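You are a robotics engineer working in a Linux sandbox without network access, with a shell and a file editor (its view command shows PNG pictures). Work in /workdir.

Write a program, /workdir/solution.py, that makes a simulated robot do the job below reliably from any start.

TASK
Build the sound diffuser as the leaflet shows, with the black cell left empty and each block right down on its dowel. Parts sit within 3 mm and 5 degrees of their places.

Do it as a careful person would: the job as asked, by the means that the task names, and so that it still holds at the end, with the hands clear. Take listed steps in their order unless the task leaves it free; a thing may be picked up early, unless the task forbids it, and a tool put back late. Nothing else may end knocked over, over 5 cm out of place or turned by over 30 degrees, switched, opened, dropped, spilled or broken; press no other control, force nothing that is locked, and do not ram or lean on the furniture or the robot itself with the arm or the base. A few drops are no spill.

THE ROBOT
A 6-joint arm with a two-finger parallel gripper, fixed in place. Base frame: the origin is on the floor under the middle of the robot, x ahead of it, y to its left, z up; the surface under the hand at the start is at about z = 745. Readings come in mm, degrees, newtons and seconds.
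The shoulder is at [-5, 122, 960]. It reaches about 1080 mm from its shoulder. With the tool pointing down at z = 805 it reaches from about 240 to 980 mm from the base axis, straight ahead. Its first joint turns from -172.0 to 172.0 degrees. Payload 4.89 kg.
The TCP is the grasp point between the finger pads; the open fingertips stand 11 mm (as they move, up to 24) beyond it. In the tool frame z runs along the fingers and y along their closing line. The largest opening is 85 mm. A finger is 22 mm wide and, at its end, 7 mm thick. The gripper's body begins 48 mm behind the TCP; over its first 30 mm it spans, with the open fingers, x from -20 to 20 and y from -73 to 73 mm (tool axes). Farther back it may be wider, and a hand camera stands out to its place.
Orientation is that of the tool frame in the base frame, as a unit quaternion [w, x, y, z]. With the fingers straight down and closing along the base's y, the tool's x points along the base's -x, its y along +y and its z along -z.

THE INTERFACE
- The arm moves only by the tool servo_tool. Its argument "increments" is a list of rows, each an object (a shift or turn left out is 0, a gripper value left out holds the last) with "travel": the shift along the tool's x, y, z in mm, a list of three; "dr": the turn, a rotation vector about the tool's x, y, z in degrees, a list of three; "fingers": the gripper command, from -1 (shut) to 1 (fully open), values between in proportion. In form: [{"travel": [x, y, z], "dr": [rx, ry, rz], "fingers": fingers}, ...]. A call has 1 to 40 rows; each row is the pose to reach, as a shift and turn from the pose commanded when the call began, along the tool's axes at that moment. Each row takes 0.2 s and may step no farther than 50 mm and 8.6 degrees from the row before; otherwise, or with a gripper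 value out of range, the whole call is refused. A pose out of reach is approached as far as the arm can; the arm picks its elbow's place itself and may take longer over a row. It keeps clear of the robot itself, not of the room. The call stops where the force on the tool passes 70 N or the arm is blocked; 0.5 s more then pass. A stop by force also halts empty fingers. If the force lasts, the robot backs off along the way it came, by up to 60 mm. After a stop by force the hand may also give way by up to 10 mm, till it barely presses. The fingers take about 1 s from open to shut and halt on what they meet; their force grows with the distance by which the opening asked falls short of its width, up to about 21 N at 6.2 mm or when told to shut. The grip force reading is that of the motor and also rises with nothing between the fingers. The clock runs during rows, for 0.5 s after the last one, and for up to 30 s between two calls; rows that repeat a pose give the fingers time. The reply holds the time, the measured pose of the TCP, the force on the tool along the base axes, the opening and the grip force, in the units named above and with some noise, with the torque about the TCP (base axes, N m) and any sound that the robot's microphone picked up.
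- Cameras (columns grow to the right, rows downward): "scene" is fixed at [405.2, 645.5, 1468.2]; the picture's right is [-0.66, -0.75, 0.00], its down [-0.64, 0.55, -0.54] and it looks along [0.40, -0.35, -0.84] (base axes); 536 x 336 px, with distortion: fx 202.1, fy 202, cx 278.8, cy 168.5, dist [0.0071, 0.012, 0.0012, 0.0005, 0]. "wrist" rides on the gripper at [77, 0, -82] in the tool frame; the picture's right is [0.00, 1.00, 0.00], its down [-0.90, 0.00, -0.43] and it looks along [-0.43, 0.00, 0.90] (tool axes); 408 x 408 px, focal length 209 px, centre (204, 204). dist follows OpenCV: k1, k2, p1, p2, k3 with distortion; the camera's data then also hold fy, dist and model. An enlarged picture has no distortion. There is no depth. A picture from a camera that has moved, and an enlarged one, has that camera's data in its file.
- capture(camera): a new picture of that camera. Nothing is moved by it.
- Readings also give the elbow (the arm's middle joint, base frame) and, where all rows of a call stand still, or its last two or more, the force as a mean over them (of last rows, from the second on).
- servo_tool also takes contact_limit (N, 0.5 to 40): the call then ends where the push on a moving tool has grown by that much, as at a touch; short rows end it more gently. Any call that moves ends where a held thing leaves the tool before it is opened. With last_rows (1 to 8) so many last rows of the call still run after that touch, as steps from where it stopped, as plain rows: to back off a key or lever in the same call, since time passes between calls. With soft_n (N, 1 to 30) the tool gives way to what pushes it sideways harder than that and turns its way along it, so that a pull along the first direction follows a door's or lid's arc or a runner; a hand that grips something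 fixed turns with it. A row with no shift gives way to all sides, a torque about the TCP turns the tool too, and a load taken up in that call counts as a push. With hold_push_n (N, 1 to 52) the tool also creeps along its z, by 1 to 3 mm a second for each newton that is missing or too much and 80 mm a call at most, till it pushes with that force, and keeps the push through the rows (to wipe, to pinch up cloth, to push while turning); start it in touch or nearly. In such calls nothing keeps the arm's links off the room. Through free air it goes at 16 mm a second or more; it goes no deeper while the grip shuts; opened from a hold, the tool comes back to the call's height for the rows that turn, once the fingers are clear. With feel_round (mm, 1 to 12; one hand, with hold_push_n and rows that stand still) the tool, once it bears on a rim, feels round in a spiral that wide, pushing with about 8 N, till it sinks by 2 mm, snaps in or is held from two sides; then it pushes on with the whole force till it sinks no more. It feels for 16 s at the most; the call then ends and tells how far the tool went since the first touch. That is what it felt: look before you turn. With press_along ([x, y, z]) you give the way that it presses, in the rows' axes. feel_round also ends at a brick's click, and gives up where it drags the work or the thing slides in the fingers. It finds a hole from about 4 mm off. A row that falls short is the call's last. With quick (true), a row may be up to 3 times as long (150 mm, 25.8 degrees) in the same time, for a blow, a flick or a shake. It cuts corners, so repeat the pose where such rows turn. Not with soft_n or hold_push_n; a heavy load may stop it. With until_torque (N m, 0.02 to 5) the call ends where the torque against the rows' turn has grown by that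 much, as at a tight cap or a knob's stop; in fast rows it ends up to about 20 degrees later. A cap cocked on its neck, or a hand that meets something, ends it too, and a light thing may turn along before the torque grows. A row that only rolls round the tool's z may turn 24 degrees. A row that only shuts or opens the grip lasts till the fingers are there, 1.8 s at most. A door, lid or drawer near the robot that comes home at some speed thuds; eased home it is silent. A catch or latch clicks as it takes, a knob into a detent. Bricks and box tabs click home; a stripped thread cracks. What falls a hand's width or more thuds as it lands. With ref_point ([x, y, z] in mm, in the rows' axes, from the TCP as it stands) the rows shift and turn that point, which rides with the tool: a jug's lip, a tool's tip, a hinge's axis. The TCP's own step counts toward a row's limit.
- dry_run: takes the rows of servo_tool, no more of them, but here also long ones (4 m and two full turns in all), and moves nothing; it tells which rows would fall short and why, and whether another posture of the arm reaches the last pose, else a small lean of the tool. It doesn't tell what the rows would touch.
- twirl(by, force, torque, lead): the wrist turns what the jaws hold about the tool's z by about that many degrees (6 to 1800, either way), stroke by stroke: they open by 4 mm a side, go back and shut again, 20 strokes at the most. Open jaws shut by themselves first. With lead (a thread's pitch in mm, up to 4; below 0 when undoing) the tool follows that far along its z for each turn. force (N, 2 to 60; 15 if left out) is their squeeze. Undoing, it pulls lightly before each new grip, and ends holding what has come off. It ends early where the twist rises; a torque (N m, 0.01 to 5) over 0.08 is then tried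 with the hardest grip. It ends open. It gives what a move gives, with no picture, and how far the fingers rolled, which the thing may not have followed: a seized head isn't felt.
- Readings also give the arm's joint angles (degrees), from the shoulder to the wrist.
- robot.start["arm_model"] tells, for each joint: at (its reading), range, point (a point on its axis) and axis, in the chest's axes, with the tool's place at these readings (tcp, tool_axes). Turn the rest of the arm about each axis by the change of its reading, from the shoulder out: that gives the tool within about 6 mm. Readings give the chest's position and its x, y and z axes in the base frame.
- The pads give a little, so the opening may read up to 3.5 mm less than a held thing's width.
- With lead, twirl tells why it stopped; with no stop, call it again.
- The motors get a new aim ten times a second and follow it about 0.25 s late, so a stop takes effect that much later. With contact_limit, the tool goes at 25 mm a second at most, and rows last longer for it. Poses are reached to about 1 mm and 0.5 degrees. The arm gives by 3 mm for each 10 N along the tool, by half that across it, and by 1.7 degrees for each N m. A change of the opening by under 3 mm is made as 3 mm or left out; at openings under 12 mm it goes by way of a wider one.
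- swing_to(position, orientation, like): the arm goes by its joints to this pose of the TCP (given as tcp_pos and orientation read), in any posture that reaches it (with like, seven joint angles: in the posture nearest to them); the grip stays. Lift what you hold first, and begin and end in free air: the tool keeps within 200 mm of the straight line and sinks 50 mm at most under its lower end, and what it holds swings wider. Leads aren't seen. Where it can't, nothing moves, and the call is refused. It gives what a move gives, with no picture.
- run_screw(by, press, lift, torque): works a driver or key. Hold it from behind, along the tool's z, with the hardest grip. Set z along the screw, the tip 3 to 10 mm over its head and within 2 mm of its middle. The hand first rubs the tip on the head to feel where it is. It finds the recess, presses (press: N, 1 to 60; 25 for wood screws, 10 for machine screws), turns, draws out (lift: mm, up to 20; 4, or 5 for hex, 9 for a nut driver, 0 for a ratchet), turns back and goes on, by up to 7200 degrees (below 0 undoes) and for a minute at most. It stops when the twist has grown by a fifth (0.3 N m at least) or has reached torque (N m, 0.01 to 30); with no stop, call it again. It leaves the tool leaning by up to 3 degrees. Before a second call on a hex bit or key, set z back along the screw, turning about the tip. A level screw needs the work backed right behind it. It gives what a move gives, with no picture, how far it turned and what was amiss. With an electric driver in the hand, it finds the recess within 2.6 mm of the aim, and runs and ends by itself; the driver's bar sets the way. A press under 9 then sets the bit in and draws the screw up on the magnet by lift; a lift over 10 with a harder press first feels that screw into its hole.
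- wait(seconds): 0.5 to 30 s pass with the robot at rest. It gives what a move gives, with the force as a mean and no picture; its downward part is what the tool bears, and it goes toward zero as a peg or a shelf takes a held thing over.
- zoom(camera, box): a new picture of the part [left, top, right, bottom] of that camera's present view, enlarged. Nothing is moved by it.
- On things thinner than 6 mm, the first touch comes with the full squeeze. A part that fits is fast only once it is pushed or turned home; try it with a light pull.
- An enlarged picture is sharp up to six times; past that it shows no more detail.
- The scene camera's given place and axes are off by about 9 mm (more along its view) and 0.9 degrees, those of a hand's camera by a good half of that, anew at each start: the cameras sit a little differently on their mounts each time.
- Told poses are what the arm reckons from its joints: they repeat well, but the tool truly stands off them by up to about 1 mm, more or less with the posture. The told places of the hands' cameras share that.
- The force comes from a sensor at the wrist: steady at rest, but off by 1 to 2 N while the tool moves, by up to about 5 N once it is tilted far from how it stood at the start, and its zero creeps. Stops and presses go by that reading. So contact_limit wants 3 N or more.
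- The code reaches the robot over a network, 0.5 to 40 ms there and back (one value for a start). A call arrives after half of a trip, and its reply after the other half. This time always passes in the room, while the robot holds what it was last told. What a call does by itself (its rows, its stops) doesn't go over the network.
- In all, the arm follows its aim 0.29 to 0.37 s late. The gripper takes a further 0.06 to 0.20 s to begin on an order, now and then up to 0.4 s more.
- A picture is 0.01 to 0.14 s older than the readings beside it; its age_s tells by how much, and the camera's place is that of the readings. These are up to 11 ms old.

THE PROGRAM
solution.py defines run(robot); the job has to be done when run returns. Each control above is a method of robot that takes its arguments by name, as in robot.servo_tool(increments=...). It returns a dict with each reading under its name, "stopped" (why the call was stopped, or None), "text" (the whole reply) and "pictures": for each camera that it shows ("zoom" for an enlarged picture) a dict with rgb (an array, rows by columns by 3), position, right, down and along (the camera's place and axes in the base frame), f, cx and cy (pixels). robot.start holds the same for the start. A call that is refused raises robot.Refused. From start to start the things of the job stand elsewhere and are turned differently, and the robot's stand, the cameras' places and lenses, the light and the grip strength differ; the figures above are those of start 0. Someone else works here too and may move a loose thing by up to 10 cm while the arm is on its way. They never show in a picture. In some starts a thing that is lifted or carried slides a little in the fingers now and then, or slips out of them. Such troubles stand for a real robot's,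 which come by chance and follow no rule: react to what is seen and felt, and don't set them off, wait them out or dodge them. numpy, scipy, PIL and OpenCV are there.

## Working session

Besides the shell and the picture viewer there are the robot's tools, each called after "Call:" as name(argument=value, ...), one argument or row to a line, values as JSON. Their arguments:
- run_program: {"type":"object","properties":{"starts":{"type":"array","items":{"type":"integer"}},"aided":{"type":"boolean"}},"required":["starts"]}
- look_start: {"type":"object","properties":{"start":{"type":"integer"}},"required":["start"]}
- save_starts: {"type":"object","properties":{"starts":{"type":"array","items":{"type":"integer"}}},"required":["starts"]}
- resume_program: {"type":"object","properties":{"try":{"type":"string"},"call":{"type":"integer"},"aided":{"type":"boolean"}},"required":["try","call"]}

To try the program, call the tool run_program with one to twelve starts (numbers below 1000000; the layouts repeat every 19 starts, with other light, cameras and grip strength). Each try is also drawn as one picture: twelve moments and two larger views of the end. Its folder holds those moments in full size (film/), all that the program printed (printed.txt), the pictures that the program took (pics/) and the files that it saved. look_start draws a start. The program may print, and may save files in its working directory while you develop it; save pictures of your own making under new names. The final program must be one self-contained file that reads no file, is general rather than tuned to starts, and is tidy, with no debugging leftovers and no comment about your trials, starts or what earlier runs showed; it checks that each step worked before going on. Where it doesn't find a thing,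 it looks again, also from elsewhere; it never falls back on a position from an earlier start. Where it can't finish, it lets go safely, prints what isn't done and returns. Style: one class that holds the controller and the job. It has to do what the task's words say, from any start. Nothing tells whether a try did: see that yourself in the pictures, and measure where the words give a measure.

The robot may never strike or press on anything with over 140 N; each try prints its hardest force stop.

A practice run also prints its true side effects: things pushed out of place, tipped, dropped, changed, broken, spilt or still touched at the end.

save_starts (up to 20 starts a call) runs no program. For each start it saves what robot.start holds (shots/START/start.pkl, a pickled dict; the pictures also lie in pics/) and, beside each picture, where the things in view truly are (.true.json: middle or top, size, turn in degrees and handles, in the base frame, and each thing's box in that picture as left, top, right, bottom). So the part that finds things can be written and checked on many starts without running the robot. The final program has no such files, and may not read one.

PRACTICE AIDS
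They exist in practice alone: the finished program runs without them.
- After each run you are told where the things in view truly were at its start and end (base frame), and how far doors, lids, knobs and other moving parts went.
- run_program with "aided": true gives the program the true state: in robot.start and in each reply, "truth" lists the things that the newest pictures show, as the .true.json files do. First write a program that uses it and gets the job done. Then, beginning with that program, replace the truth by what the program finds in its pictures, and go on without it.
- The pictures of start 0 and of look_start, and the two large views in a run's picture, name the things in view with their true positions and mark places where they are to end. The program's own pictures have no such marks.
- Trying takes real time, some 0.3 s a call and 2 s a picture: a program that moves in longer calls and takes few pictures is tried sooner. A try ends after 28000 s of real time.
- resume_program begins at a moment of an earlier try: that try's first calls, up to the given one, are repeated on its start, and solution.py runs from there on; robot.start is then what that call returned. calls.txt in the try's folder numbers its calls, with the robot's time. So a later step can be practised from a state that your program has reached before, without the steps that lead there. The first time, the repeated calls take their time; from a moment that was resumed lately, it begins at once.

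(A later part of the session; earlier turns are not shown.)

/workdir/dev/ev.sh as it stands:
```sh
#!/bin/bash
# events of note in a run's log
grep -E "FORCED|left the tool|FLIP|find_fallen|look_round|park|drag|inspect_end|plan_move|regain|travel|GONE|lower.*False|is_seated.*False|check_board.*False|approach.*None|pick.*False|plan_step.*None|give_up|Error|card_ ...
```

Call:
run_program(
  starts=[118,119,120,126,128,129,130,133],
  aided=true,
)

```text
start 118: the program ran to its end; ended at 712 s after 348 calls; force stops 0; side effects: none; picture: runs/020_start118/film.png
truly, at the start (base frame, mm): diffuser board middle [659.0, 224.0, 759.0], turned -84.0 degrees; short diffuser block middle [583.0, 371.0, 760.0], turned -104.0 degrees; short diffuser block middle [509.0, 121.0, 760.0], turned -121.0 degrees; medium diffuser block middle [655.0, 382.0, 771.0], turned -88.0 degrees; short diffuser block middle [589.0, 70.0, 760.0], turned -90.0 degrees; long diffuser block middle [727.0, 384.0, 782.0], turned -87.0 degrees; short diffuser block middle [753.0, 50.0, 760.0], turned -89.0 degrees; long diffuser block middle [491.0, 378.0, 782.0], turned -100.0 degrees; medium diffuser block middle [469.0, 40.0, 771.0], turned 148.0 degrees; medium diffuser block middle [662.0, 449.0, 771.0], turned -105.0 degrees; longest diffuser block middle [602.0, -1.0, 793.0], turned 19.0 degrees; medium diffuser block middle [755.0, 470.0, 771.0], turned -86.0 degrees; longest diffuser block middle [829.0, 10.0, 793.0], turned -61.0 degrees; long diffuser block middle [552.0, 503.0, 782.0], turned -122.0 degrees; long diffuser block middle [676.0, -99.0, 782.0], turned -142.0 degrees; longest diffuser block middle [701.0, 529.0, 793.0], turned -7.0 degrees
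truly, at the end (base frame, mm): diffuser board middle [659.0, 225.0, 759.0], turned -84.0 degrees; short diffuser block middle [637.0, 243.0, 775.0], turned -84.0 degrees; short diffuser block middle [723.0, 211.0, 775.0], turned -174.0 degrees; medium diffuser block middle [727.0, 171.0, 786.0], turned -84.0 degrees; short diffuser block middle [714.0, 292.0, 775.0], turned -84.0 degrees; long diffuser block middle [604.0, 157.0, 797.0], turned -174.0 degrees; short diffuser block middle [596.0, 239.0, 775.0], turned -86.0 degrees; long diffuser block middle [632.0, 284.0, 797.0], turned -84.0 degrees; medium diffuser block middle [686.0, 166.0, 786.0], turned 96.0 degrees; medium diffuser block middle [682.0, 207.0, 786.0], turned 5.0 degrees; longest diffuser block middle [641.0, 202.0, 808.0], turned 96.0 degrees; medium diffuser block middle [601.0, 198.0, 786.0], turned -84.0 degrees; longest diffuser block middle [673.0, 288.0, 808.0], turned 6.0 degrees; long diffuser block middle [718.0, 251.0, 797.0], turned -84.0 degrees; long diffuser block middle [645.0, 162.0, 797.0], turned -84.0 degrees; longest diffuser block middle [677.0, 247.0, 808.0], turned -84.0 degrees
The diffuser is built.

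start 119: the program ran to its end; ended at 606 s after 299 calls; force stops 0; side effects: none; picture: runs/020_start119/film.png
truly, at the start (base frame, mm): diffuser board middle [758.0, -118.0, 759.0], turned -166.0 degrees; short diffuser block middle [860.0, -274.0, 760.0], turned 66.0 degrees; short diffuser block middle [845.0, 61.0, 760.0], turned 102.0 degrees; medium diffuser block middle [703.0, -279.0, 771.0], turned 75.0 degrees; short diffuser block middle [717.0, 56.0, 760.0], turned 90.0 degrees; long diffuser block middle [635.0, -271.0, 782.0], turned 91.0 degrees; short diffuser block middle [634.0, 54.0, 760.0], turned 91.0 degrees; long diffuser block middle [848.0, -353.0, 782.0], turned 119.0 degrees; medium diffuser block middle [1005.0, 85.0, 771.0], turned 6.0 degrees; medium diffuser block middle [771.0, -313.0, 771.0], turned 91.0 degrees; longest diffuser block middle [755.0, 120.0, 793.0], turned 72.0 degrees; medium diffuser block middle [700.0, -376.0, 771.0], turned 90.0 degrees; longest diffuser block middle [666.0, 151.0, 793.0], turned -55.0 degrees; long diffuser block middle [891.0, -441.0, 782.0], turned 120.0 degrees; long diffuser block middle [738.0, 205.0, 782.0], turned -138.0 degrees; longest diffuser block middle [596.0, -375.0, 793.0], turned -78.0 degrees
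truly, at the end (base frame, mm): diffuser board middle [758.0, -119.0, 759.0], turned -166.0 degrees; short diffuser block middle [832.0, -164.0, 775.0], turned 104.0 degrees; short diffuser block middle [753.0, -183.0, 775.0], turned 13.0 degrees; medium diffuser block middle [743.0, -144.0, 786.0], turned 103.0 degrees; short diffuser block middle [763.0, -54.0, 775.0], turned 103.0 degrees; long diffuser block middle [684.0, -74.0, 797.0], turned 104.0 degrees; short diffuser block middle [773.0, -94.0, 775.0], turned 104.0 degrees; long diffuser block middle [693.0, -113.0, 797.0], turned -166.0 degrees; medium diffuser block middle [724.0, -64.0, 786.0], turned 14.0 degrees; medium diffuser block middle [703.0, -153.0, 786.0], turned 14.0 degrees; longest diffuser block middle [782.0, -133.0, 808.0], turned 104.0 degrees; medium diffuser block middle [713.0, -193.0, 786.0], turned 14.0 degrees; longest diffuser block middle [823.0, -124.0, 808.0], turned 14.0 degrees; long diffuser block middle [813.0, -84.0, 797.0], turned -77.0 degrees; long diffuser block middle [793.0, -173.0, 797.0], turned -166.0 degrees; longest diffuser block middle [733.0, -104.0, 808.0], turned -76.0 degrees
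The diffuser is built.

start 120: the program ran to its end; ended at 638 s after 316 calls; force stops 0; side effects: none; picture: runs/020_start120/film.png
truly, at the start (base frame, mm): diffuser board middle [554.0, -456.0, 759.0], turned -66.0 degrees; short diffuser block middle [477.0, -267.0, 760.0], turned -173.0 degrees; short diffuser block middle [386.0, -535.0, 760.0], turned -146.0 degrees; medium diffuser block middle [661.0, -337.0, 771.0], turned -132.0 degrees; short diffuser block middle [431.0, -582.0, 760.0], turned -119.0 degrees; long diffuser block middle [716.0, -383.0, 782.0], turned -142.0 degrees; short diffuser block middle [505.0, -648.0, 760.0], turned -142.0 degrees; long diffuser block middle [576.0, -220.0, 782.0], turned -100.0 degrees; medium diffuser block middle [310.0, -436.0, 771.0], turned -83.0 degrees; medium diffuser block middle [686.0, -243.0, 771.0], turned -162.0 degrees; longest diffuser block middle [379.0, -653.0, 793.0], turned -156.0 degrees; medium diffuser block middle [750.0, -296.0, 771.0], turned -115.0 degrees; longest diffuser block middle [453.0, -688.0, 793.0], turned 112.0 degrees; long diffuser block middle [627.0, -141.0, 782.0], turned -107.0 degrees; long diffuser block middle [244.0, -660.0, 782.0], turned 167.0 degrees; longest diffuser block middle [843.0, -236.0, 793.0], turned -109.0 degrees
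truly, at the end (base frame, mm): diffuser board middle [553.0, -456.0, 759.0], turned -65.0 degrees; short diffuser block middle [617.0, -449.0, 775.0], turned -155.0 degrees; short diffuser block middle [489.0, -463.0, 775.0], turned 25.0 degrees; medium diffuser block middle [506.0, -500.0, 786.0], turned -155.0 degrees; short diffuser block middle [583.0, -375.0, 775.0], turned -155.0 degrees; long diffuser block middle [523.0, -538.0, 797.0], turned -65.0 degrees; short diffuser block middle [526.0, -446.0, 775.0], turned -155.0 degrees; long diffuser block middle [560.0, -521.0, 797.0], turned -155.0 degrees; medium diffuser block middle [580.0, -467.0, 786.0], turned -155.0 degrees; medium diffuser block middle [635.0, -487.0, 786.0], turned -65.0 degrees; longest diffuser block middle [543.0, -484.0, 808.0], turned -155.0 degrees; medium diffuser block middle [598.0, -504.0, 786.0], turned -65.0 degrees; longest diffuser block middle [563.0, -429.0, 808.0], turned 25.0 degrees; long diffuser block middle [601.0, -412.0, 797.0], turned -65.0 degrees; long diffuser block middle [509.0, -409.0, 797.0], turned -155.0 degrees; longest diffuser block middle [546.0, -392.0, 808.0], turned -65.0 degrees
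The diffuser is built.

start 126: the program ran to its end; ended at 605 s after 306 calls; force stops 0; side effects: none; picture: runs/020_start126/film.png
truly, at the start (base frame, mm): diffuser board middle [575.0, -529.0, 759.0], turned -135.0 degrees; short diffuser block middle [515.0, -342.0, 760.0], turned 59.0 degrees; short diffuser block middle [399.0, -402.0, 760.0], turned -117.0 degrees; medium diffuser block middle [690.0, -428.0, 771.0], turned -102.0 degrees; short diffuser block middle [496.0, -655.0, 760.0], turned -157.0 degrees; long diffuser block middle [741.0, -490.0, 782.0], turned -127.0 degrees; short diffuser block middle [546.0, -722.0, 760.0], turned 109.0 degrees; long diffuser block middle [580.0, -299.0, 782.0], turned -173.0 degrees; medium diffuser block middle [325.0, -616.0, 771.0], turned -51.0 degrees; medium diffuser block middle [690.0, -309.0, 771.0], turned -122.0 degrees; longest diffuser block middle [366.0, -666.0, 793.0], turned 63.0 degrees; medium diffuser block middle [784.0, -419.0, 771.0], turned -148.0 degrees; longest diffuser block middle [479.0, -774.0, 793.0], turned -165.0 degrees; long diffuser block middle [759.0, -276.0, 782.0], turned -161.0 degrees; long diffuser block middle [291.0, -488.0, 782.0], turned -95.0 degrees; longest diffuser block middle [851.0, -272.0, 793.0], turned 141.0 degrees
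truly, at the end (base frame, mm): diffuser board middle [574.0, -529.0, 759.0], turned -135.0 degrees; short diffuser block middle [545.0, -471.0, 775.0], turned 135.0 degrees; short diffuser block middle [603.0, -587.0, 775.0], turned -135.0 degrees; medium diffuser block middle [517.0, -500.0, 786.0], turned -135.0 degrees; short diffuser block middle [574.0, -500.0, 775.0], turned -135.0 degrees; long diffuser block middle [603.0, -471.0, 797.0], turned 135.0 degrees; short diffuser block middle [662.0, -529.0, 775.0], turned 135.0 degrees; long diffuser block middle [488.0, -529.0, 797.0], turned 135.0 degrees; medium diffuser block middle [575.0, -558.0, 786.0], turned -135.0 degrees; medium diffuser block middle [545.0, -587.0, 786.0], turned 135.0 degrees; longest diffuser block middle [632.0, -500.0, 808.0], turned 135.0 degrees; medium diffuser block middle [574.0, -616.0, 786.0], turned -135.0 degrees; longest diffuser block middle [603.0, -529.0, 808.0], turned 135.0 degrees; long diffuser block middle [633.0, -558.0, 797.0], turned -135.0 degrees; long diffuser block middle [516.0, -557.0, 797.0], turned -45.0 degrees; longest diffuser block middle [545.0, -529.0, 808.0], turned 135.0 degrees
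The diffuser is built.

start 128: the program ran to its end; ended at 478 s after 232 calls; force stops 0; side effects: none; picture: runs/020_start128/film.png
truly, at the start (base frame, mm): diffuser board middle [669.0, 318.0, 759.0], turned -80.0 degrees; short diffuser block middle [566.0, 503.0, 760.0], turned -165.0 degrees; short diffuser block middle [611.0, 157.0, 760.0], turned 74.0 degrees; medium diffuser block middle [714.0, 464.0, 771.0], turned -91.0 degrees; short diffuser block middle [820.0, 244.0, 760.0], turned -81.0 degrees; long diffuser block middle [791.0, 481.0, 782.0], turned -89.0 degrees; short diffuser block middle [847.0, 157.0, 760.0], turned -81.0 degrees; long diffuser block middle [603.0, 564.0, 782.0], turned -97.0 degrees; medium diffuser block middle [505.0, 47.0, 771.0], turned 134.0 degrees; medium diffuser block middle [726.0, 592.0, 771.0], turned -125.0 degrees; longest diffuser block middle [677.0, 56.0, 793.0], turned -88.0 degrees; medium diffuser block middle [922.0, 522.0, 771.0], turned -104.0 degrees; longest diffuser block middle [777.0, 91.0, 793.0], turned -68.0 degrees; long diffuser block middle [618.0, 665.0, 782.0], turned -116.0 degrees; long diffuser block middle [670.0, -26.0, 782.0], turned 6.0 degrees; longest diffuser block middle [843.0, 644.0, 793.0], turned 110.0 degrees
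truly, at the end (base frame, mm): diffuser board middle [669.0, 318.0, 759.0], turned -80.0 degrees; short diffuser block middle [734.0, 309.0, 775.0], turned 100.0 degrees; short diffuser block middle [605.0, 326.0, 775.0], turned 10.0 degrees; medium diffuser block middle [701.0, 261.0, 786.0], turned -80.0 degrees; short diffuser block middle [719.0, 390.0, 775.0], turned -80.0 degrees; long diffuser block middle [791.0, 481.0, 782.0], turned -89.0 degrees; short diffuser block middle [645.0, 334.0, 775.0], turned -80.0 degrees; long diffuser block middle [603.0, 564.0, 782.0], turned -97.0 degrees; medium diffuser block middle [612.0, 286.0, 786.0], turned -170.0 degrees; medium diffuser block middle [693.0, 301.0, 786.0], turned 97.0 degrees; longest diffuser block middle [677.0, 56.0, 793.0], turned -88.0 degrees; medium diffuser block middle [922.0, 522.0, 771.0], turned -104.0 degrees; longest diffuser block middle [777.0, 91.0, 793.0], turned -68.0 degrees; long diffuser block middle [618.0, 665.0, 782.0], turned -116.0 degrees; long diffuser block middle [670.0, -26.0, 782.0], turned 6.0 degrees; longest diffuser block middle [843.0, 644.0, 793.0], turned 110.0 degrees
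Not done: blocks still to be set: 1 medium, 4 long, 3 longest.

start 129: the program ran to its end; ended at 641 s after 308 calls; force stops 0; side effects: none; picture: runs/020_start129/film.png
truly, at the start (base frame, mm): diffuser board middle [260.0, 629.0, 759.0], turned 176.0 degrees; short diffuser block middle [410.0, 732.0, 760.0], turned 42.0 degrees; short diffuser block middle [215.0, 862.0, 760.0], turned 179.0 degrees; medium diffuser block middle [417.0, 657.0, 771.0], turned -178.0 degrees; short diffuser block middle [119.0, 737.0, 760.0], turned -93.0 degrees; long diffuser block middle [405.0, 573.0, 782.0], turned -26.0 degrees; short diffuser block middle [103.0, 596.0, 760.0], turned 151.0 degrees; long diffuser block middle [447.0, 839.0, 782.0], turned 157.0 degrees; medium diffuser block middle [138.0, 857.0, 771.0], turned -170.0 degrees; medium diffuser block middle [495.0, 757.0, 771.0], turned -147.0 degrees; longest diffuser block middle [17.0, 690.0, 793.0], turned -163.0 degrees; medium diffuser block middle [497.0, 566.0, 771.0], turned -139.0 degrees; longest diffuser block middle [28.0, 617.0, 793.0], turned -64.0 degrees; long diffuser block middle [610.0, 778.0, 782.0], turned 156.0 degrees; long diffuser block middle [1.0, 851.0, 782.0], turned 8.0 degrees; longest diffuser block middle [585.0, 684.0, 793.0], turned 61.0 degrees
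truly, at the end (base frame, mm): diffuser board middle [261.0, 629.0, 759.0], turned 176.0 degrees; short diffuser block middle [235.0, 569.0, 775.0], turned 85.0 degrees; short diffuser block middle [286.0, 689.0, 775.0], turned 85.0 degrees; medium diffuser block middle [194.0, 573.0, 786.0], turned -95.0 degrees; short diffuser block middle [317.0, 563.0, 775.0], turned -6.0 degrees; long diffuser block middle [324.0, 645.0, 797.0], turned -5.0 degrees; short diffuser block middle [283.0, 648.0, 775.0], turned 175.0 degrees; long diffuser block middle [204.0, 696.0, 797.0], turned 85.0 degrees; medium diffuser block middle [198.0, 613.0, 786.0], turned 85.0 degrees; medium diffuser block middle [245.0, 693.0, 786.0], turned 175.0 degrees; longest diffuser block middle [321.0, 604.0, 808.0], turned 175.0 degrees; medium diffuser block middle [238.0, 611.0, 786.0], turned -95.0 degrees; longest diffuser block middle [242.0, 652.0, 808.0], turned -95.0 degrees; long diffuser block middle [201.0, 654.0, 797.0], turned 176.0 degrees; long diffuser block middle [276.0, 567.0, 797.0], turned -5.0 degrees; longest diffuser block middle [279.0, 608.0, 808.0], turned -5.0 degrees
The diffuser is built.

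start 130: the program ran to its end; ended at 752 s after 358 calls; force stops 0; side effects: none; picture: runs/020_start130/film.png
truly, at the start (base frame, mm): diffuser board middle [603.0, 414.0, 759.0], turned 134.0 degrees; short diffuser block middle [722.0, 582.0, 760.0], turned -85.0 degrees; short diffuser block middle [650.0, 562.0, 760.0], turned 139.0 degrees; medium diffuser block middle [780.0, 359.0, 771.0], turned 121.0 degrees; short diffuser block middle [590.0, 601.0, 760.0], turned 117.0 degrees; long diffuser block middle [676.0, 271.0, 782.0], turned 161.0 degrees; short diffuser block middle [435.0, 450.0, 760.0], turned 134.0 degrees; long diffuser block middle [860.0, 345.0, 782.0], turned 123.0 degrees; medium diffuser block middle [652.0, 694.0, 771.0], turned 100.0 degrees; medium diffuser block middle [730.0, 314.0, 771.0], turned 148.0 degrees; longest diffuser block middle [439.0, 586.0, 793.0], turned 164.0 degrees; medium diffuser block middle [690.0, 181.0, 771.0], turned 141.0 degrees; longest diffuser block middle [368.0, 547.0, 793.0], turned 44.0 degrees; long diffuser block middle [913.0, 219.0, 782.0], turned 53.0 degrees; long diffuser block middle [489.0, 804.0, 782.0], turned 9.0 degrees; longest diffuser block middle [774.0, 166.0, 793.0], turned 130.0 degrees
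truly, at the end (base frame, mm): diffuser board middle [604.0, 413.0, 759.0], turned 134.0 degrees; short diffuser block middle [633.0, 413.0, 775.0], turned -45.0 degrees; short diffuser block middle [546.0, 385.0, 775.0], turned 134.0 degrees; medium diffuser block middle [518.0, 415.0, 786.0], turned 44.0 degrees; short diffuser block middle [603.0, 326.0, 775.0], turned 135.0 degrees; long diffuser block middle [606.0, 500.0, 797.0], turned 135.0 degrees; short diffuser block middle [663.0, 442.0, 775.0], turned -135.0 degrees; long diffuser block middle [662.0, 384.0, 797.0], turned 135.0 degrees; medium diffuser block middle [635.0, 471.0, 786.0], turned 135.0 degrees; medium diffuser block middle [576.0, 413.0, 786.0], turned -135.0 degrees; longest diffuser block middle [605.0, 442.0, 808.0], turned 134.0 degrees; medium diffuser block middle [547.0, 443.0, 786.0], turned -135.0 degrees; longest diffuser block middle [633.0, 355.0, 808.0], turned 45.0 degrees; long diffuser block middle [575.0, 356.0, 797.0], turned 45.0 degrees; long diffuser block middle [576.0, 472.0, 797.0], turned -135.0 degrees; longest diffuser block middle [604.0, 384.0, 808.0], turned 45.0 degrees
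The diffuser is built.

start 133: the program ran to its end; ended at 642 s after 310 calls; force stops 0; side effects: none; picture: runs/020_start133/film.png
truly, at the start (base frame, mm): diffuser board middle [808.0, 323.0, 759.0], turned -98.0 degrees; short diffuser block middle [628.0, 333.0, 760.0], turned -103.0 degrees; short diffuser block middle [683.0, 143.0, 760.0], turned -95.0 degrees; medium diffuser block middle [732.0, 471.0, 771.0], turned -85.0 degrees; short diffuser block middle [779.0, 154.0, 760.0], turned -96.0 degrees; long diffuser block middle [885.0, 474.0, 782.0], turned -86.0 degrees; short diffuser block middle [869.0, 163.0, 760.0], turned -155.0 degrees; long diffuser block middle [612.0, 527.0, 782.0], turned -71.0 degrees; medium diffuser block middle [658.0, 77.0, 771.0], turned 25.0 degrees; medium diffuser block middle [728.0, 576.0, 771.0], turned -88.0 degrees; longest diffuser block middle [759.0, 40.0, 793.0], turned -125.0 degrees; medium diffuser block middle [857.0, 549.0, 771.0], turned -71.0 degrees; longest diffuser block middle [912.0, 76.0, 793.0], turned -104.0 degrees; long diffuser block middle [584.0, 619.0, 782.0], turned -32.0 degrees; long diffuser block middle [781.0, -42.0, 782.0], turned -84.0 degrees; longest diffuser block middle [753.0, 676.0, 793.0], turned -131.0 degrees
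truly, at the end (base frame, mm): diffuser board middle [808.0, 323.0, 759.0], turned -98.0 degrees; short diffuser block middle [790.0, 346.0, 775.0], turned -97.0 degrees; short diffuser block middle [877.0, 375.0, 775.0], turned -97.0 degrees; medium diffuser block middle [821.0, 259.0, 786.0], turned -8.0 degrees; short diffuser block middle [866.0, 294.0, 775.0], turned -97.0 degrees; long diffuser block middle [796.0, 387.0, 797.0], turned -97.0 degrees; short diffuser block middle [750.0, 351.0, 775.0], turned -98.0 degrees; long diffuser block middle [739.0, 270.0, 797.0], turned -98.0 degrees; medium diffuser block middle [826.0, 300.0, 786.0], turned 83.0 degrees; medium diffuser block middle [861.0, 253.0, 786.0], turned -97.0 degrees; longest diffuser block middle [786.0, 305.0, 808.0], turned -97.0 degrees; medium diffuser block middle [745.0, 311.0, 786.0], turned -9.0 degrees; longest diffuser block middle [836.0, 381.0, 808.0], turned -97.0 degrees; long diffuser block middle [872.0, 335.0, 797.0], turned -8.0 degrees; long diffuser block middle [780.0, 264.0, 797.0], turned -8.0 degrees; longest diffuser block middle [831.0, 340.0, 808.0], turned 173.0 degrees
The diffuser is built.
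```

```bash
cd /workdir; ls; ls runs | tail -20; cd dev; OMP_NUM_THREADS=1 ./ev.sh ../runs/020_start128 250 | head -80
```

```text
__pycache__
dev
main.py
pics
runs
shots
solution.py
start0
summ.py
summ2.py
016_start5
017_start110
017_start111
017_start112
017_start113
017_start114
017_start115
017_start116
017_start117
017_start118
018_start118
019_start118
020_start118
020_start119
020_start120
020_start126
020_start128
020_start129
020_start130
020_start133
[ 43 91.0] measure_card -> None card_left -345.5 
[ 43 91.0] survey () -> None leaflet (885.3,140.7,745.1 yaw -91.3 tilt 0.0) VmHWM:225 VmRSS:135 RssAnon:80 spots 84 missing []
[ 78 164.9] FORCED DROP of kind 0 at (740.7,302.6,891.6 yaw -170.1 tilt 179.9)
[ 88 184.0] look_round ([733.4 307.6 891.9],240) -> None missing [] placed 2 cpu 4.1
[151 311.4] FORCED DROP of kind 1 at (704.2,306.5,909.0 yaw 118.0 tilt 180.0)
[154 316.1] TRUTH new medium diffuser block [678. 363. 802.] yaw -170.0 tilt 90
[160 327.4] find_fallen (4 views,1,[702.7 287.2 765.09]) -> (679.4,362.9,801.7 yaw -171.3 tilt 90.6) FOUND true medium d=[-1.4 0.13 0.33] dyaw=1.3 tilt=90 [seen 1.00 col 0.98 edg 0.84 spill 0.00] cpu 3.5
[163 341.8] find_hole (1 views,{kind=1,pose=(679.4,362.9,801.7 yaw -171.3 tilt 89.4),doubt=0.50}) -> True FLIP [-0.17 0.99 0.01] 
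[163 341.8] inspect_end ({kind=1,pose=(679.4,362.9,801.7 yaw -171.3 tilt 89.4),doubt=0.50}) -> None 
[163 341.8] look_round ([702.7 287.2 909.3],240) -> None missing [] placed 6 cpu 7.1
[163 341.8] plan_move -> grasp[k1 for stand at (679.4,362.9,801.7 yaw -171.3 tilt 89.4) tool (655.6,379.2,816.3 yaw 74.4 tilt 120.0) lean -60 hold 16 open 47.0 cost 163] 
[168 352.1] approach -> None cpu 1.8
[168 352.1] plan_move -> grasp[k1 for lie at (678.8,362.1,802.1 yaw -170.3 tilt 89.8) tool (689.6,341.9,812.1 yaw 94.1 tilt 143.6) lean -100 hold 22 open 60.0 cost 51] 
[177 375.3] TRUTH new medium diffuser block [466. 321. 792.] yaw 86.0 tilt 91
[180 381.3] park (lie) -> None 
[180 381.3] plan_move -> grasp[k1 for stand at (466.1,321.8,765.1 yaw 38.4 tilt 90.0) tool (454.2,312.4,775.9 yaw -141.6 tilt 150.0) lean -60 hold 31 open 60.0 cost 85] 
[182 383.4] TRUTH new medium diffuser block [465. 322. 765.] yaw 39.0 tilt 90
[192 406.3] park (stand) -> None 
[215 444.4] plan_move -> None 
[215 444.4] plan_step ((3,0)) -> None 
[224 460.1] look_round ([741.53 267.56 775.11],240) -> None missing [] placed 7 cpu 4.3
[224 460.1] plan_move -> None 
[224 460.1] plan_step ((3,0)) -> None 
[232 477.7] look_round ([741.5 267.65 775.08],240) -> None missing [] placed 7 cpu 4.7
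[232 477.7] plan_move -> None 
[232 477.7] plan_step ((3,0)) -> None 
[232 477.7] give_up () -> None 
```

```bash
cd /workdir; wc -l main.py; sed -n 1,420p main.py
```

```text
1843 main.py
"""Builds the sound diffuser: reads the leaflet's map and sets each block on its dowel.

Lengths are in mm and angles in degrees. A pose is a 4 x 4 matrix in the base frame. A set of
boxes is a pair: their poses, and their half sizes followed by a rounding radius.
"""
import functools
import itertools
from collections import Counter
from types import SimpleNamespace

import cv2
import numpy as np
from scipy.spatial.transform import Rotation

# The blocks, in the order of the leaflet's steps: cream, teal, brown and orange.
NAMES = ('short', 'medium', 'long', 'longest')
LENGTHS = (30.0, 52.0, 74.0, 96.0)
WIDTH = 40.0
BLACK = -1

# The board; heights count from the table.
TABLE = 745.0
PITCH = 41.0
RIM_INNER, RIM_OUTER = 82.5, 94.5
PLATE_TOP, RIM_TOP, DOWEL_TOP = 15.0, 25.0, 29.0
CELLS = list(itertools.product(range(4), repeat=2))

# The leaflet: its frame is on the table, under the map's middle in the plane of the leaning card.
CARD_RIGHT, CARD_LEFT, CARD_HEIGHT, CARD_LEAN = 85.0, -365.0, 310.0, 30.0
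MAP_HEIGHT, MAP_SIZE = 70.5, 103.3

# The fingers' openings: the most, to go round a block, and to let go of one.
OPEN, WIDE, RELEASE = 85.0, 60.0, 49.0

# How far to either side of the board the table is surveyed, and how tall an unseen thing may be.
SURVEYED, TALLEST = 620.0, 330.0

CEILING = max(LENGTHS) + 20  # the height that clears every block
HOVER = 22.0  # how far over its way in a block is looked at
MOST_TILT = 63.0  # of the hand
MOST_BLUR = 4.5  # the most that a pixel may span on a block that is measured
ASIDES = ((0, 0), (1, 0), (-1, 0), (0, 1), (0, -1), (1, 1), (-1, -1), (1, -1), (-1, 1))
STAND, LIE, DRAG = 'stand', 'lie', 'drag'
UP = np.array([0.0, 0.0, 1.0])

# Points on the three faces and nine edges that a cube shows to an eye beyond its corner (1, 1, 1).
FACE_PROBES = np.array([np.roll((1, a, b), axis) for axis in range(3)
                        for a in (-0.65, 0, 0.65) for b in (-0.65, 0, 0.65)])
EDGE_PROBES = np.array([[np.roll((along, a, b), axis) for along in (-0.72, -0.24, 0.24, 0.72)]
                        for axis in range(3) for a, b in ((1, 1), (1, -1), (-1, 1))])


def poses(positions, turns):
    result = np.tile(np.eye(4), (len(positions), 1, 1))
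    result[:, :3, :3] = Rotation.from_rotvec(turns, degrees=True).as_matrix()
    result[:, :3, 3] = positions
    return result


def pose(position=(0, 0, 0), turn=(0, 0, 0)):
    result = np.eye(4)
    result[:3, :3] = cv2.Rodrigues(np.radians(np.array(turn, float)))[0]
    result[:3, 3] = position
    return result


YAWS = poses(np.zeros((9, 3)), np.arange(0, 90, 10)[:, None] * UP)
QUARTERS = poses(np.zeros((4, 3)), np.arange(0, 360, 90)[:, None] * UP)


def tool_pose(position, heading, lean=0.0):
    """The tool pointing down, its camera facing the heading, its tip leaning that way."""
    return pose(position, (0, 0, heading)) @ pose(turn=(0, 180 - lean, 0))


def shifted(frame, by):
    return pose(by) @ frame


def nudged(frame, by):
    """The frame shifted by by[:3] and turned about its own origin by by[3:], in base axes."""
    result = pose(turn=by[3:]) @ frame
    result[:3, 3] = frame[:3, 3] + by[:3]
    return result


def difference(goal, frame):
    """The nudge that takes the frame to the goal."""
    turn = Rotation.from_matrix(goal[:3, :3] @ frame[:3, :3].T).as_rotvec(degrees=True)
    return np.r_[goal[:3, 3] - frame[:3, 3], turn]


def is_at(frame, seat):
    """Whether a block's pose is that of the seat, but for quarter turns."""
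    error = min((difference(frame, turned) for turned in seat @ QUARTERS), key=np.linalg.norm)
    return np.linalg.norm(error[:3]) < 2.8 and np.linalg.norm(error[3:]) < 4


def transform(frame, points):
    return np.asarray(points, float) @ frame[:3, :3].T + frame[:3, 3]


def bearing(vector):
    return float(np.degrees(np.arctan2(vector[1], vector[0])))


def unit(vectors):
    return vectors / (np.linalg.norm(vectors, axis=-1, keepdims=True) + 1e-9)


def first_of(results):
    return next((result for result in results if result is not None), None)


def ramp(values, zero, one):
    return np.clip((values - zero) / (one - zero), 0, 1)


def boxes(frame, *spans):
    """Boxes that lie along the frame's axes, each as (x from, x to, y from, y to, z from, z to)."""
    spans = np.array(spans, float).reshape(-1, 3, 2)
    frames = np.tile(frame, (len(spans), 1, 1))
    frames[:, :3, 3] = transform(frame, spans.mean(2))
    return frames, np.c_[abs(spans[..., 1] - spans[..., 0]) / 2, np.zeros(len(spans))]


def rod(start, end, radius):
    along = unit(end - start)
    side = unit(np.cross(along, np.eye(3)[abs(along).argmin()]))
    frame = np.eye(4)
    frame[:3] = np.c_[along, side, np.cross(along, side), (start + end) / 2]
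    return frame[None], np.array([[np.linalg.norm(end - start) / 2, 0, 0, radius]])


def joined(sets):
    sets = [(np.zeros((0, 4, 4)), np.zeros((0, 4)))] + list(sets)
    return np.concatenate([s[0] for s in sets]), np.concatenate([s[1] for s in sets])


def lowest(solid):
    frames, sizes = solid
    return float((frames[:, 2, 3] - (abs(frames[:, 2, :3]) * sizes[:, :3]).sum(1) - sizes[:, 3]).min())


def gap(first, second, enough=25.0):
    """The least distance between two sets of boxes, by separating axes; below 0 they overlap."""
    (frames_a, sizes_a), (frames_b, sizes_b) = first, second
    apart = frames_b[None, :, :3, 3] - frames_a[:, None, :3, 3]
    bound_a = np.linalg.norm(sizes_a[:, :3], axis=1) + sizes_a[:, 3]
    bound_b = np.linalg.norm(sizes_b[:, :3], axis=1) + sizes_b[:, 3]
    i, j = np.nonzero(np.linalg.norm(apart, axis=2) - bound_a[:, None] - bound_b < enough)
    if not len(i):
        return enough
    a, b = frames_a[i, :3, :3], frames_b[j, :3, :3]
    rows_a, rows_b = a.transpose(0, 2, 1), b.transpose(0, 2, 1)
    crossed = np.cross(rows_a[:, :, None], rows_b[:, None]).reshape(-1, 9, 3)
    crossed = np.where(np.linalg.norm(crossed, axis=2, keepdims=True) > 1e-3, unit(crossed),
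                       rows_a[:, :1])
    axes = np.concatenate([rows_a, rows_b, crossed], axis=1)
    spaces = (abs(axes @ apart[i, j, :, None]) - abs(axes @ a) @ sizes_a[i, :3, None]
              - abs(axes @ b) @ sizes_b[j, :3, None])
    return float(min(enough, (spaces.max((1, 2)) - sizes_a[i, 3] - sizes_b[j, 3]).min()))


def hits(eye, ways, solid, margin=1.0):
    """How far along each way from the eye the first of the boxes lies, in lengths of that way."""
    frames, sizes = solid
    start = (eye - frames[:, :3, 3])[:, None] @ frames[:, :3, :3]
    ways = ways @ frames[:, :3, :3] + 1e-9
    half = sizes[:, None, :3] + margin
    low, high = (-half - start) / ways, (half - start) / ways
    enter, leave = np.minimum(low, high).max(2), np.maximum(low, high).min(2)
    return np.where((enter < leave) & (enter > 0), enter, np.inf).min(0, initial=np.inf)


def sample(image, pixels):
    grid = np.asarray(pixels, np.float32).reshape(-1, pixels.shape[-2], 2)
    values = cv2.remap(image, grid, None, cv2.INTER_LINEAR, borderMode=cv2.BORDER_REPLICATE)
    return values.reshape(pixels.shape[:-1] + image.shape[2:])


def half_size(kind):
    return np.array([WIDTH, WIDTH, LENGTHS[kind]]) / 2


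def block_box(kind, frame):
    return frame[None], np.r_[half_size(kind), 0][None]


def loose_block(kind, frame, doubt=np.inf, seen_from=None):
    """A block that isn't set, how unsure its pose is, and the camera pose from which it was measured."""
    return SimpleNamespace(kind=kind, pose=frame, doubt=doubt, seen_from=seen_from)


def fingertip(opening):
    """How far the fingertips stand beyond the TCP; they swing on links as they shut."""
    return float(np.sqrt(57.5 ** 2 - (opening / 2 - 5.7) ** 2)) - 33.2


def finger_boxes(tool, opening):
    inner, tip = opening / 2, fingertip(opening)
    spans = [(-20, 20, -73, 73, -103, -48)]
    for side in (-1, 1):
        for wide, near, far, top, bottom in ((11.5, 0, 7.5, 39, 0), (8, 0, 15, 42, 6.5),
                                             (14, -2, 21, 48, 38), (16, -8, 36, 65, 44)):
            spans.append((-wide, wide, side * (inner + near), side * (inner + far),
                          tip - top, tip - bottom))
    return boxes(tool, *spans)


def hand_boxes(tool, opening):
    """The fingers, the gripper's neck, the housing on its back, the camera and its bracket."""
    return joined([finger_boxes(tool, opening),
                   boxes(tool, (-39, 39, -39, 39, -170, -103), (-57, -32, -19, 19, -131, -86),
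                         (64, 107, -20, 20, -124, -76), (38, 70, -10, 10, -135, -108))])


@functools.lru_cache(None)
def grips(kind):
    """The ways to hold a block across its width. With no lean the fingers point at its hole's end."""
    half, loads = half_size(kind), []
    pad = np.array([(x, 0, fingertip(WIDTH) - z) for x in np.arange(-10.5, 11) for z in np.arange(0.5, 34)])
    for lean in range(-170, 181, 10):
        sin, cos = np.sin(np.radians(lean)), np.cos(np.radians(lean))
        pinches = [(0, 0, np.sign(cos) * (half[2] - depth + 10 * abs(cos) + 11.5 * abs(sin)))
                   for depth in ((32, 26, 19.5, 16) if kind else (22, 17.5, 14))]
        if abs(sin) > 0.6:
            pinches += [(np.sign(sin) * (depth - half[0] - 10 * abs(sin) - 11.5 * abs(cos)), 0, along)
                        for depth in (28, 20, 14) for along in (0, 12 - half[2], half[2] - 12)]
        for pinch in pinches:
            tool = tool_pose(pinch, 0, lean) @ pose((0, 0, 10 - fingertip(WIDTH)))
            hold = (abs(transform(tool, pad)) < half).all(1).sum() / 22
            if hold >= 13.5 and gap(finger_boxes(tool, WIDTH + 1), block_box(kind, np.eye(4))) > 0:
                loads.append(SimpleNamespace(kind=kind, tool=tool, grip=np.linalg.inv(tool), lean=lean, hold=hold))
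    return loads


class DiffuserBuilder:
    """The controller and the job."""

    def __init__(self, robot):
        self.robot = robot
        self.note(robot.start)
        self.aim = self.tool.copy()
        self.measure_arm(robot.start)
        self.mount_error = np.eye(4)
        self.tint = None
        self.table = TABLE
        self.board = None
        self.black_cell = None
        self.leaflet = None
        self.card_left = CARD_LEFT
        self.pattern = None
        self.loose = []
        self.placed = {}
        self.held = None
        self.spots = []
        self.failures = []
        self.amiss = None
        self.dice = np.random.default_rng(0)

    # ---------------------------------------------------------------- the arm

    def note(self, reply):
        w, x, y, z = reply['orientation']
        self.tool = pose(reply['tcp_pos'], Rotation.from_quat([x, y, z, w]).as_rotvec(degrees=True))
        self.opening = float(reply['finger_gap'])

    def measure_arm(self, start):
        """Takes the links' lengths and the camera's mount from the start's readings."""
        model = start['arm_model']
        chest = np.array(start['chest position'])
        base, shoulder, _, elbow, first, second, third = np.array(model['point']) + chest
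        across = np.array(model['axis'][1])
        tool = pose(np.array(model['tcp']) + chest,
                    Rotation.from_matrix(np.array(model['tool_axes']).T).as_rotvec(degrees=True))
        self.arm = SimpleNamespace(
            base=base, aside=(shoulder - base) @ across, offset=(second - base) @ across,
            upper=np.linalg.norm(np.cross(elbow - shoulder, across)),
            fore=np.linalg.norm(np.cross(first - elbow, across)),
            wrist=(third - second) @ unit(np.cross(tool[:3, 2], across)),
            hand=(tool[:3, 3] - second) @ tool[:3, 2])
        self.mount = np.linalg.inv(self.tool) @ self.told_pose(start['pictures']['wrist'])

    def posture(self, tool, least_bend=18.0):
        """The arm's joints for a tool pose, or None where that is out of easy reach."""
        arm = self.arm
        centre = tool[:3, 3] - arm.hand * tool[:3, 2]
        out = centre - arm.base
        radius = np.hypot(out[0], out[1])
        if radius < 2 * abs(arm.offset) or -tool[2, 2] < np.cos(np.radians(MOST_TILT + 18 - least_bend)):
            return None
        swing = np.arctan2(out[1], out[0]) - np.arcsin(arm.offset / radius)
        ahead = np.array([np.cos(swing), np.sin(swing), 0])
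        across = np.array([-ahead[1], ahead[0], 0])
        link = unit(np.cross(tool[:3, 2], across))
        wrist = centre - arm.wrist * link - arm.offset * across
        far, high = (wrist - arm.base) @ ahead, wrist[2] - arm.base[2]
        cosine = (far ** 2 + high ** 2 - arm.upper ** 2 - arm.fore ** 2) / (2 * arm.upper * arm.fore)
        roll = bearing([-link @ tool[:3, 0], link @ tool[:3, 1]])
        if not -0.85 < cosine < np.cos(np.radians(least_bend)) or abs(roll) > 190 - least_bend:
            return None
        bend = np.arccos(cosine)
        lean = np.arctan2(far, high) - np.arctan2(arm.fore * np.sin(bend), arm.upper + arm.fore * cosine)
        elbow = arm.base + arm.upper * (np.sin(lean) * ahead + np.cos(lean) * UP)
        return SimpleNamespace(heading=np.degrees(swing) - roll, roll=roll, elbow=elbow, wrist=wrist,
                               centre=centre, link=link, across=across)

    def arm_boxes(self, tool, joints):
        knuckle = joints.wrist + self.arm.offset * joints.across
        aside = self.arm.aside * joints.across
        return joined([rod(self.arm.base + aside, joints.elbow + aside, 56),
                       rod(joints.elbow, joints.elbow + aside, 60), rod(joints.elbow, joints.wrist, 48),
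                       rod(joints.wrist - 42 * joints.across, knuckle, 44),
                       rod(knuckle - 42 * joints.link, joints.centre, 44),
                       rod(joints.centre - 35 * tool[:3, 2], tool[:3, 3] - 150 * tool[:3, 2], 42)])

    def within_reach(self, tool):
        """The pose, shifted toward the robot or away from it as far as is needed to reach it."""
        inward = unit((self.arm.base - tool[:3, 3]) * (1, 1, 0))
        for by in sorted(range(-150, 400, 10), key=abs):
            if self.posture(shifted(tool, inward * by)):
                return shifted(tool, inward * by)
        return None

    def servo(self, path, opening=None, touch=None):
        """Runs through the poses, a row each. Tells whether nothing stopped the arm."""
        path = list(path)
        while path:
            rows = []
            for frame in path[:40]:
                step = difference(np.linalg.inv(self.aim) @ frame, np.eye(4))
                if np.linalg.norm(step[3:]) > 160:
                    break
                rows.append({'travel': step[:3].tolist(), 'dr': step[3:].tolist()})
                if opening is not None:
                    rows[-1]['fingers'] = float(np.clip(2 * opening / OPEN - 1, -1, 1))
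            options = {} if touch is None else {'contact_limit': touch}
            reply = self.robot.servo_tool(increments=rows, **options)
            self.note(reply)
            self.track_aim([self.aim] + path[:len(rows)], bool(reply['stopped']))
            if reply['stopped']:
                return False
            path = path[len(rows):]
        return True

    def track_aim(self, path, stopped):
        """Keeps the pose that is commanded, from which the next call's rows count."""
        aim = path[-1]
        if stopped:
            between = [nudged(a, difference(b, a) * share) for a, b in zip(path, path[1:])
                       for share in np.linspace(0, 1, 9)]
            aim = min(between, key=lambda frame: np.linalg.norm(difference(self.tool, frame)))
        error = difference(self.tool, aim)
        near = np.linalg.norm(error[:3]) < 2.0 and np.linalg.norm(error[3:]) < 1.0
        self.aim = nudged(aim, error * (0.25 if near else 1.0))

    def leg(self, start, goal, step=32.0, gentle=True):
        """Poses along a straight line, turning the way that the wrist's range allows."""
        first, last = self.posture(start, 0), self.posture(goal, 0)
        spin = last.heading - first.heading if first and last else 0.0
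        rest = difference(nudged(goal, np.r_[0, 0, 0, 0, 0, -spin]), start)
        turn = np.hypot(abs(spin) + abs(rest[5]), np.linalg.norm(rest[3:5]))
        count = max(np.linalg.norm(rest[:3]) / step, turn / 7.5, 1e-3)
        if gentle:
            rows = np.arange(int(np.ceil(count + 1.2)))
            weights = np.minimum(1, 0.35 * (1 + np.minimum(rows, rows[::-1])))
            weights = np.r_[weights, [0.35] * int(np.ceil(max(0, count - weights.sum()) / 0.35))]
        else:
            weights = np.ones(int(np.ceil(count)))
        return [nudged(nudged(start, rest * share), np.r_[0, 0, 0, 0, 0, spin * share])
                for share in np.cumsum(weights) / weights.sum()]

    def line(self, goal, step=32.0, opening=None, touch=None):
        return self.servo(self.leg(self.aim, goal, step, touch is None), opening, touch)

    def rise_by(self, rise):
        goal = shifted(self.aim, UP * rise)
        nearer = self.within_reach(goal)
        self.line(goal if nearer is None else nearer)

    def set_fingers(self, opening):
        for _ in range(3):
            self.servo([self.aim], opening)
            if opening == 0 or abs(self.opening - opening) < 3.5:
                break

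    # ---------------------------------------------------------------- keeping clear

    def rim_boxes(self):
        return joined(boxes(side, (RIM_INNER, RIM_OUTER, -RIM_OUTER, RIM_OUTER, 0, RIM_TOP))
                      for side in self.board @ QUARTERS)

    def plate_box(self):
        return boxes(self.board, (-RIM_OUTER, RIM_OUTER, -RIM_OUTER, RIM_OUTER, 0, PLATE_TOP))

    def board_boxes(self):
        free = [cell for cell in CELLS if cell != self.black_cell and cell not in self.placed]
        dowels = [(x - 4, x + 4, y - 4, y + 4, PLATE_TOP, DOWEL_TOP)
                  for x, y in (np.reshape(free, (-1, 2)) - 1.5) * PITCH]
        return joined([self.plate_box(), self.rim_boxes(), boxes(self.board, *dowels)])

    def solid_boxes(self, but_cell=None):
        """The things that stay put, less the dowels, which a block may have inside it."""
        return joined([self.plate_box(), self.rim_boxes(), self.placed_boxes(but_cell), self.leaflet_boxes()])

    def placed_boxes(self, but=None):
        return joined(block_box(kind, self.seat(cell, kind))
                      for cell, kind in self.placed.items() if cell != but)

    def loose_boxes(self, but=()):
        return joined(block_box(block.kind, block.pose) for block in self.loose
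                      if not any(block is other for other in but))

    def card(self):
        return self.leaflet @ pose(turn=(90 - CARD_LEAN, 0, 0))

    def leaflet_boxes(self, margin=0.0):
        if self.leaflet is None:
            return joined([])
```

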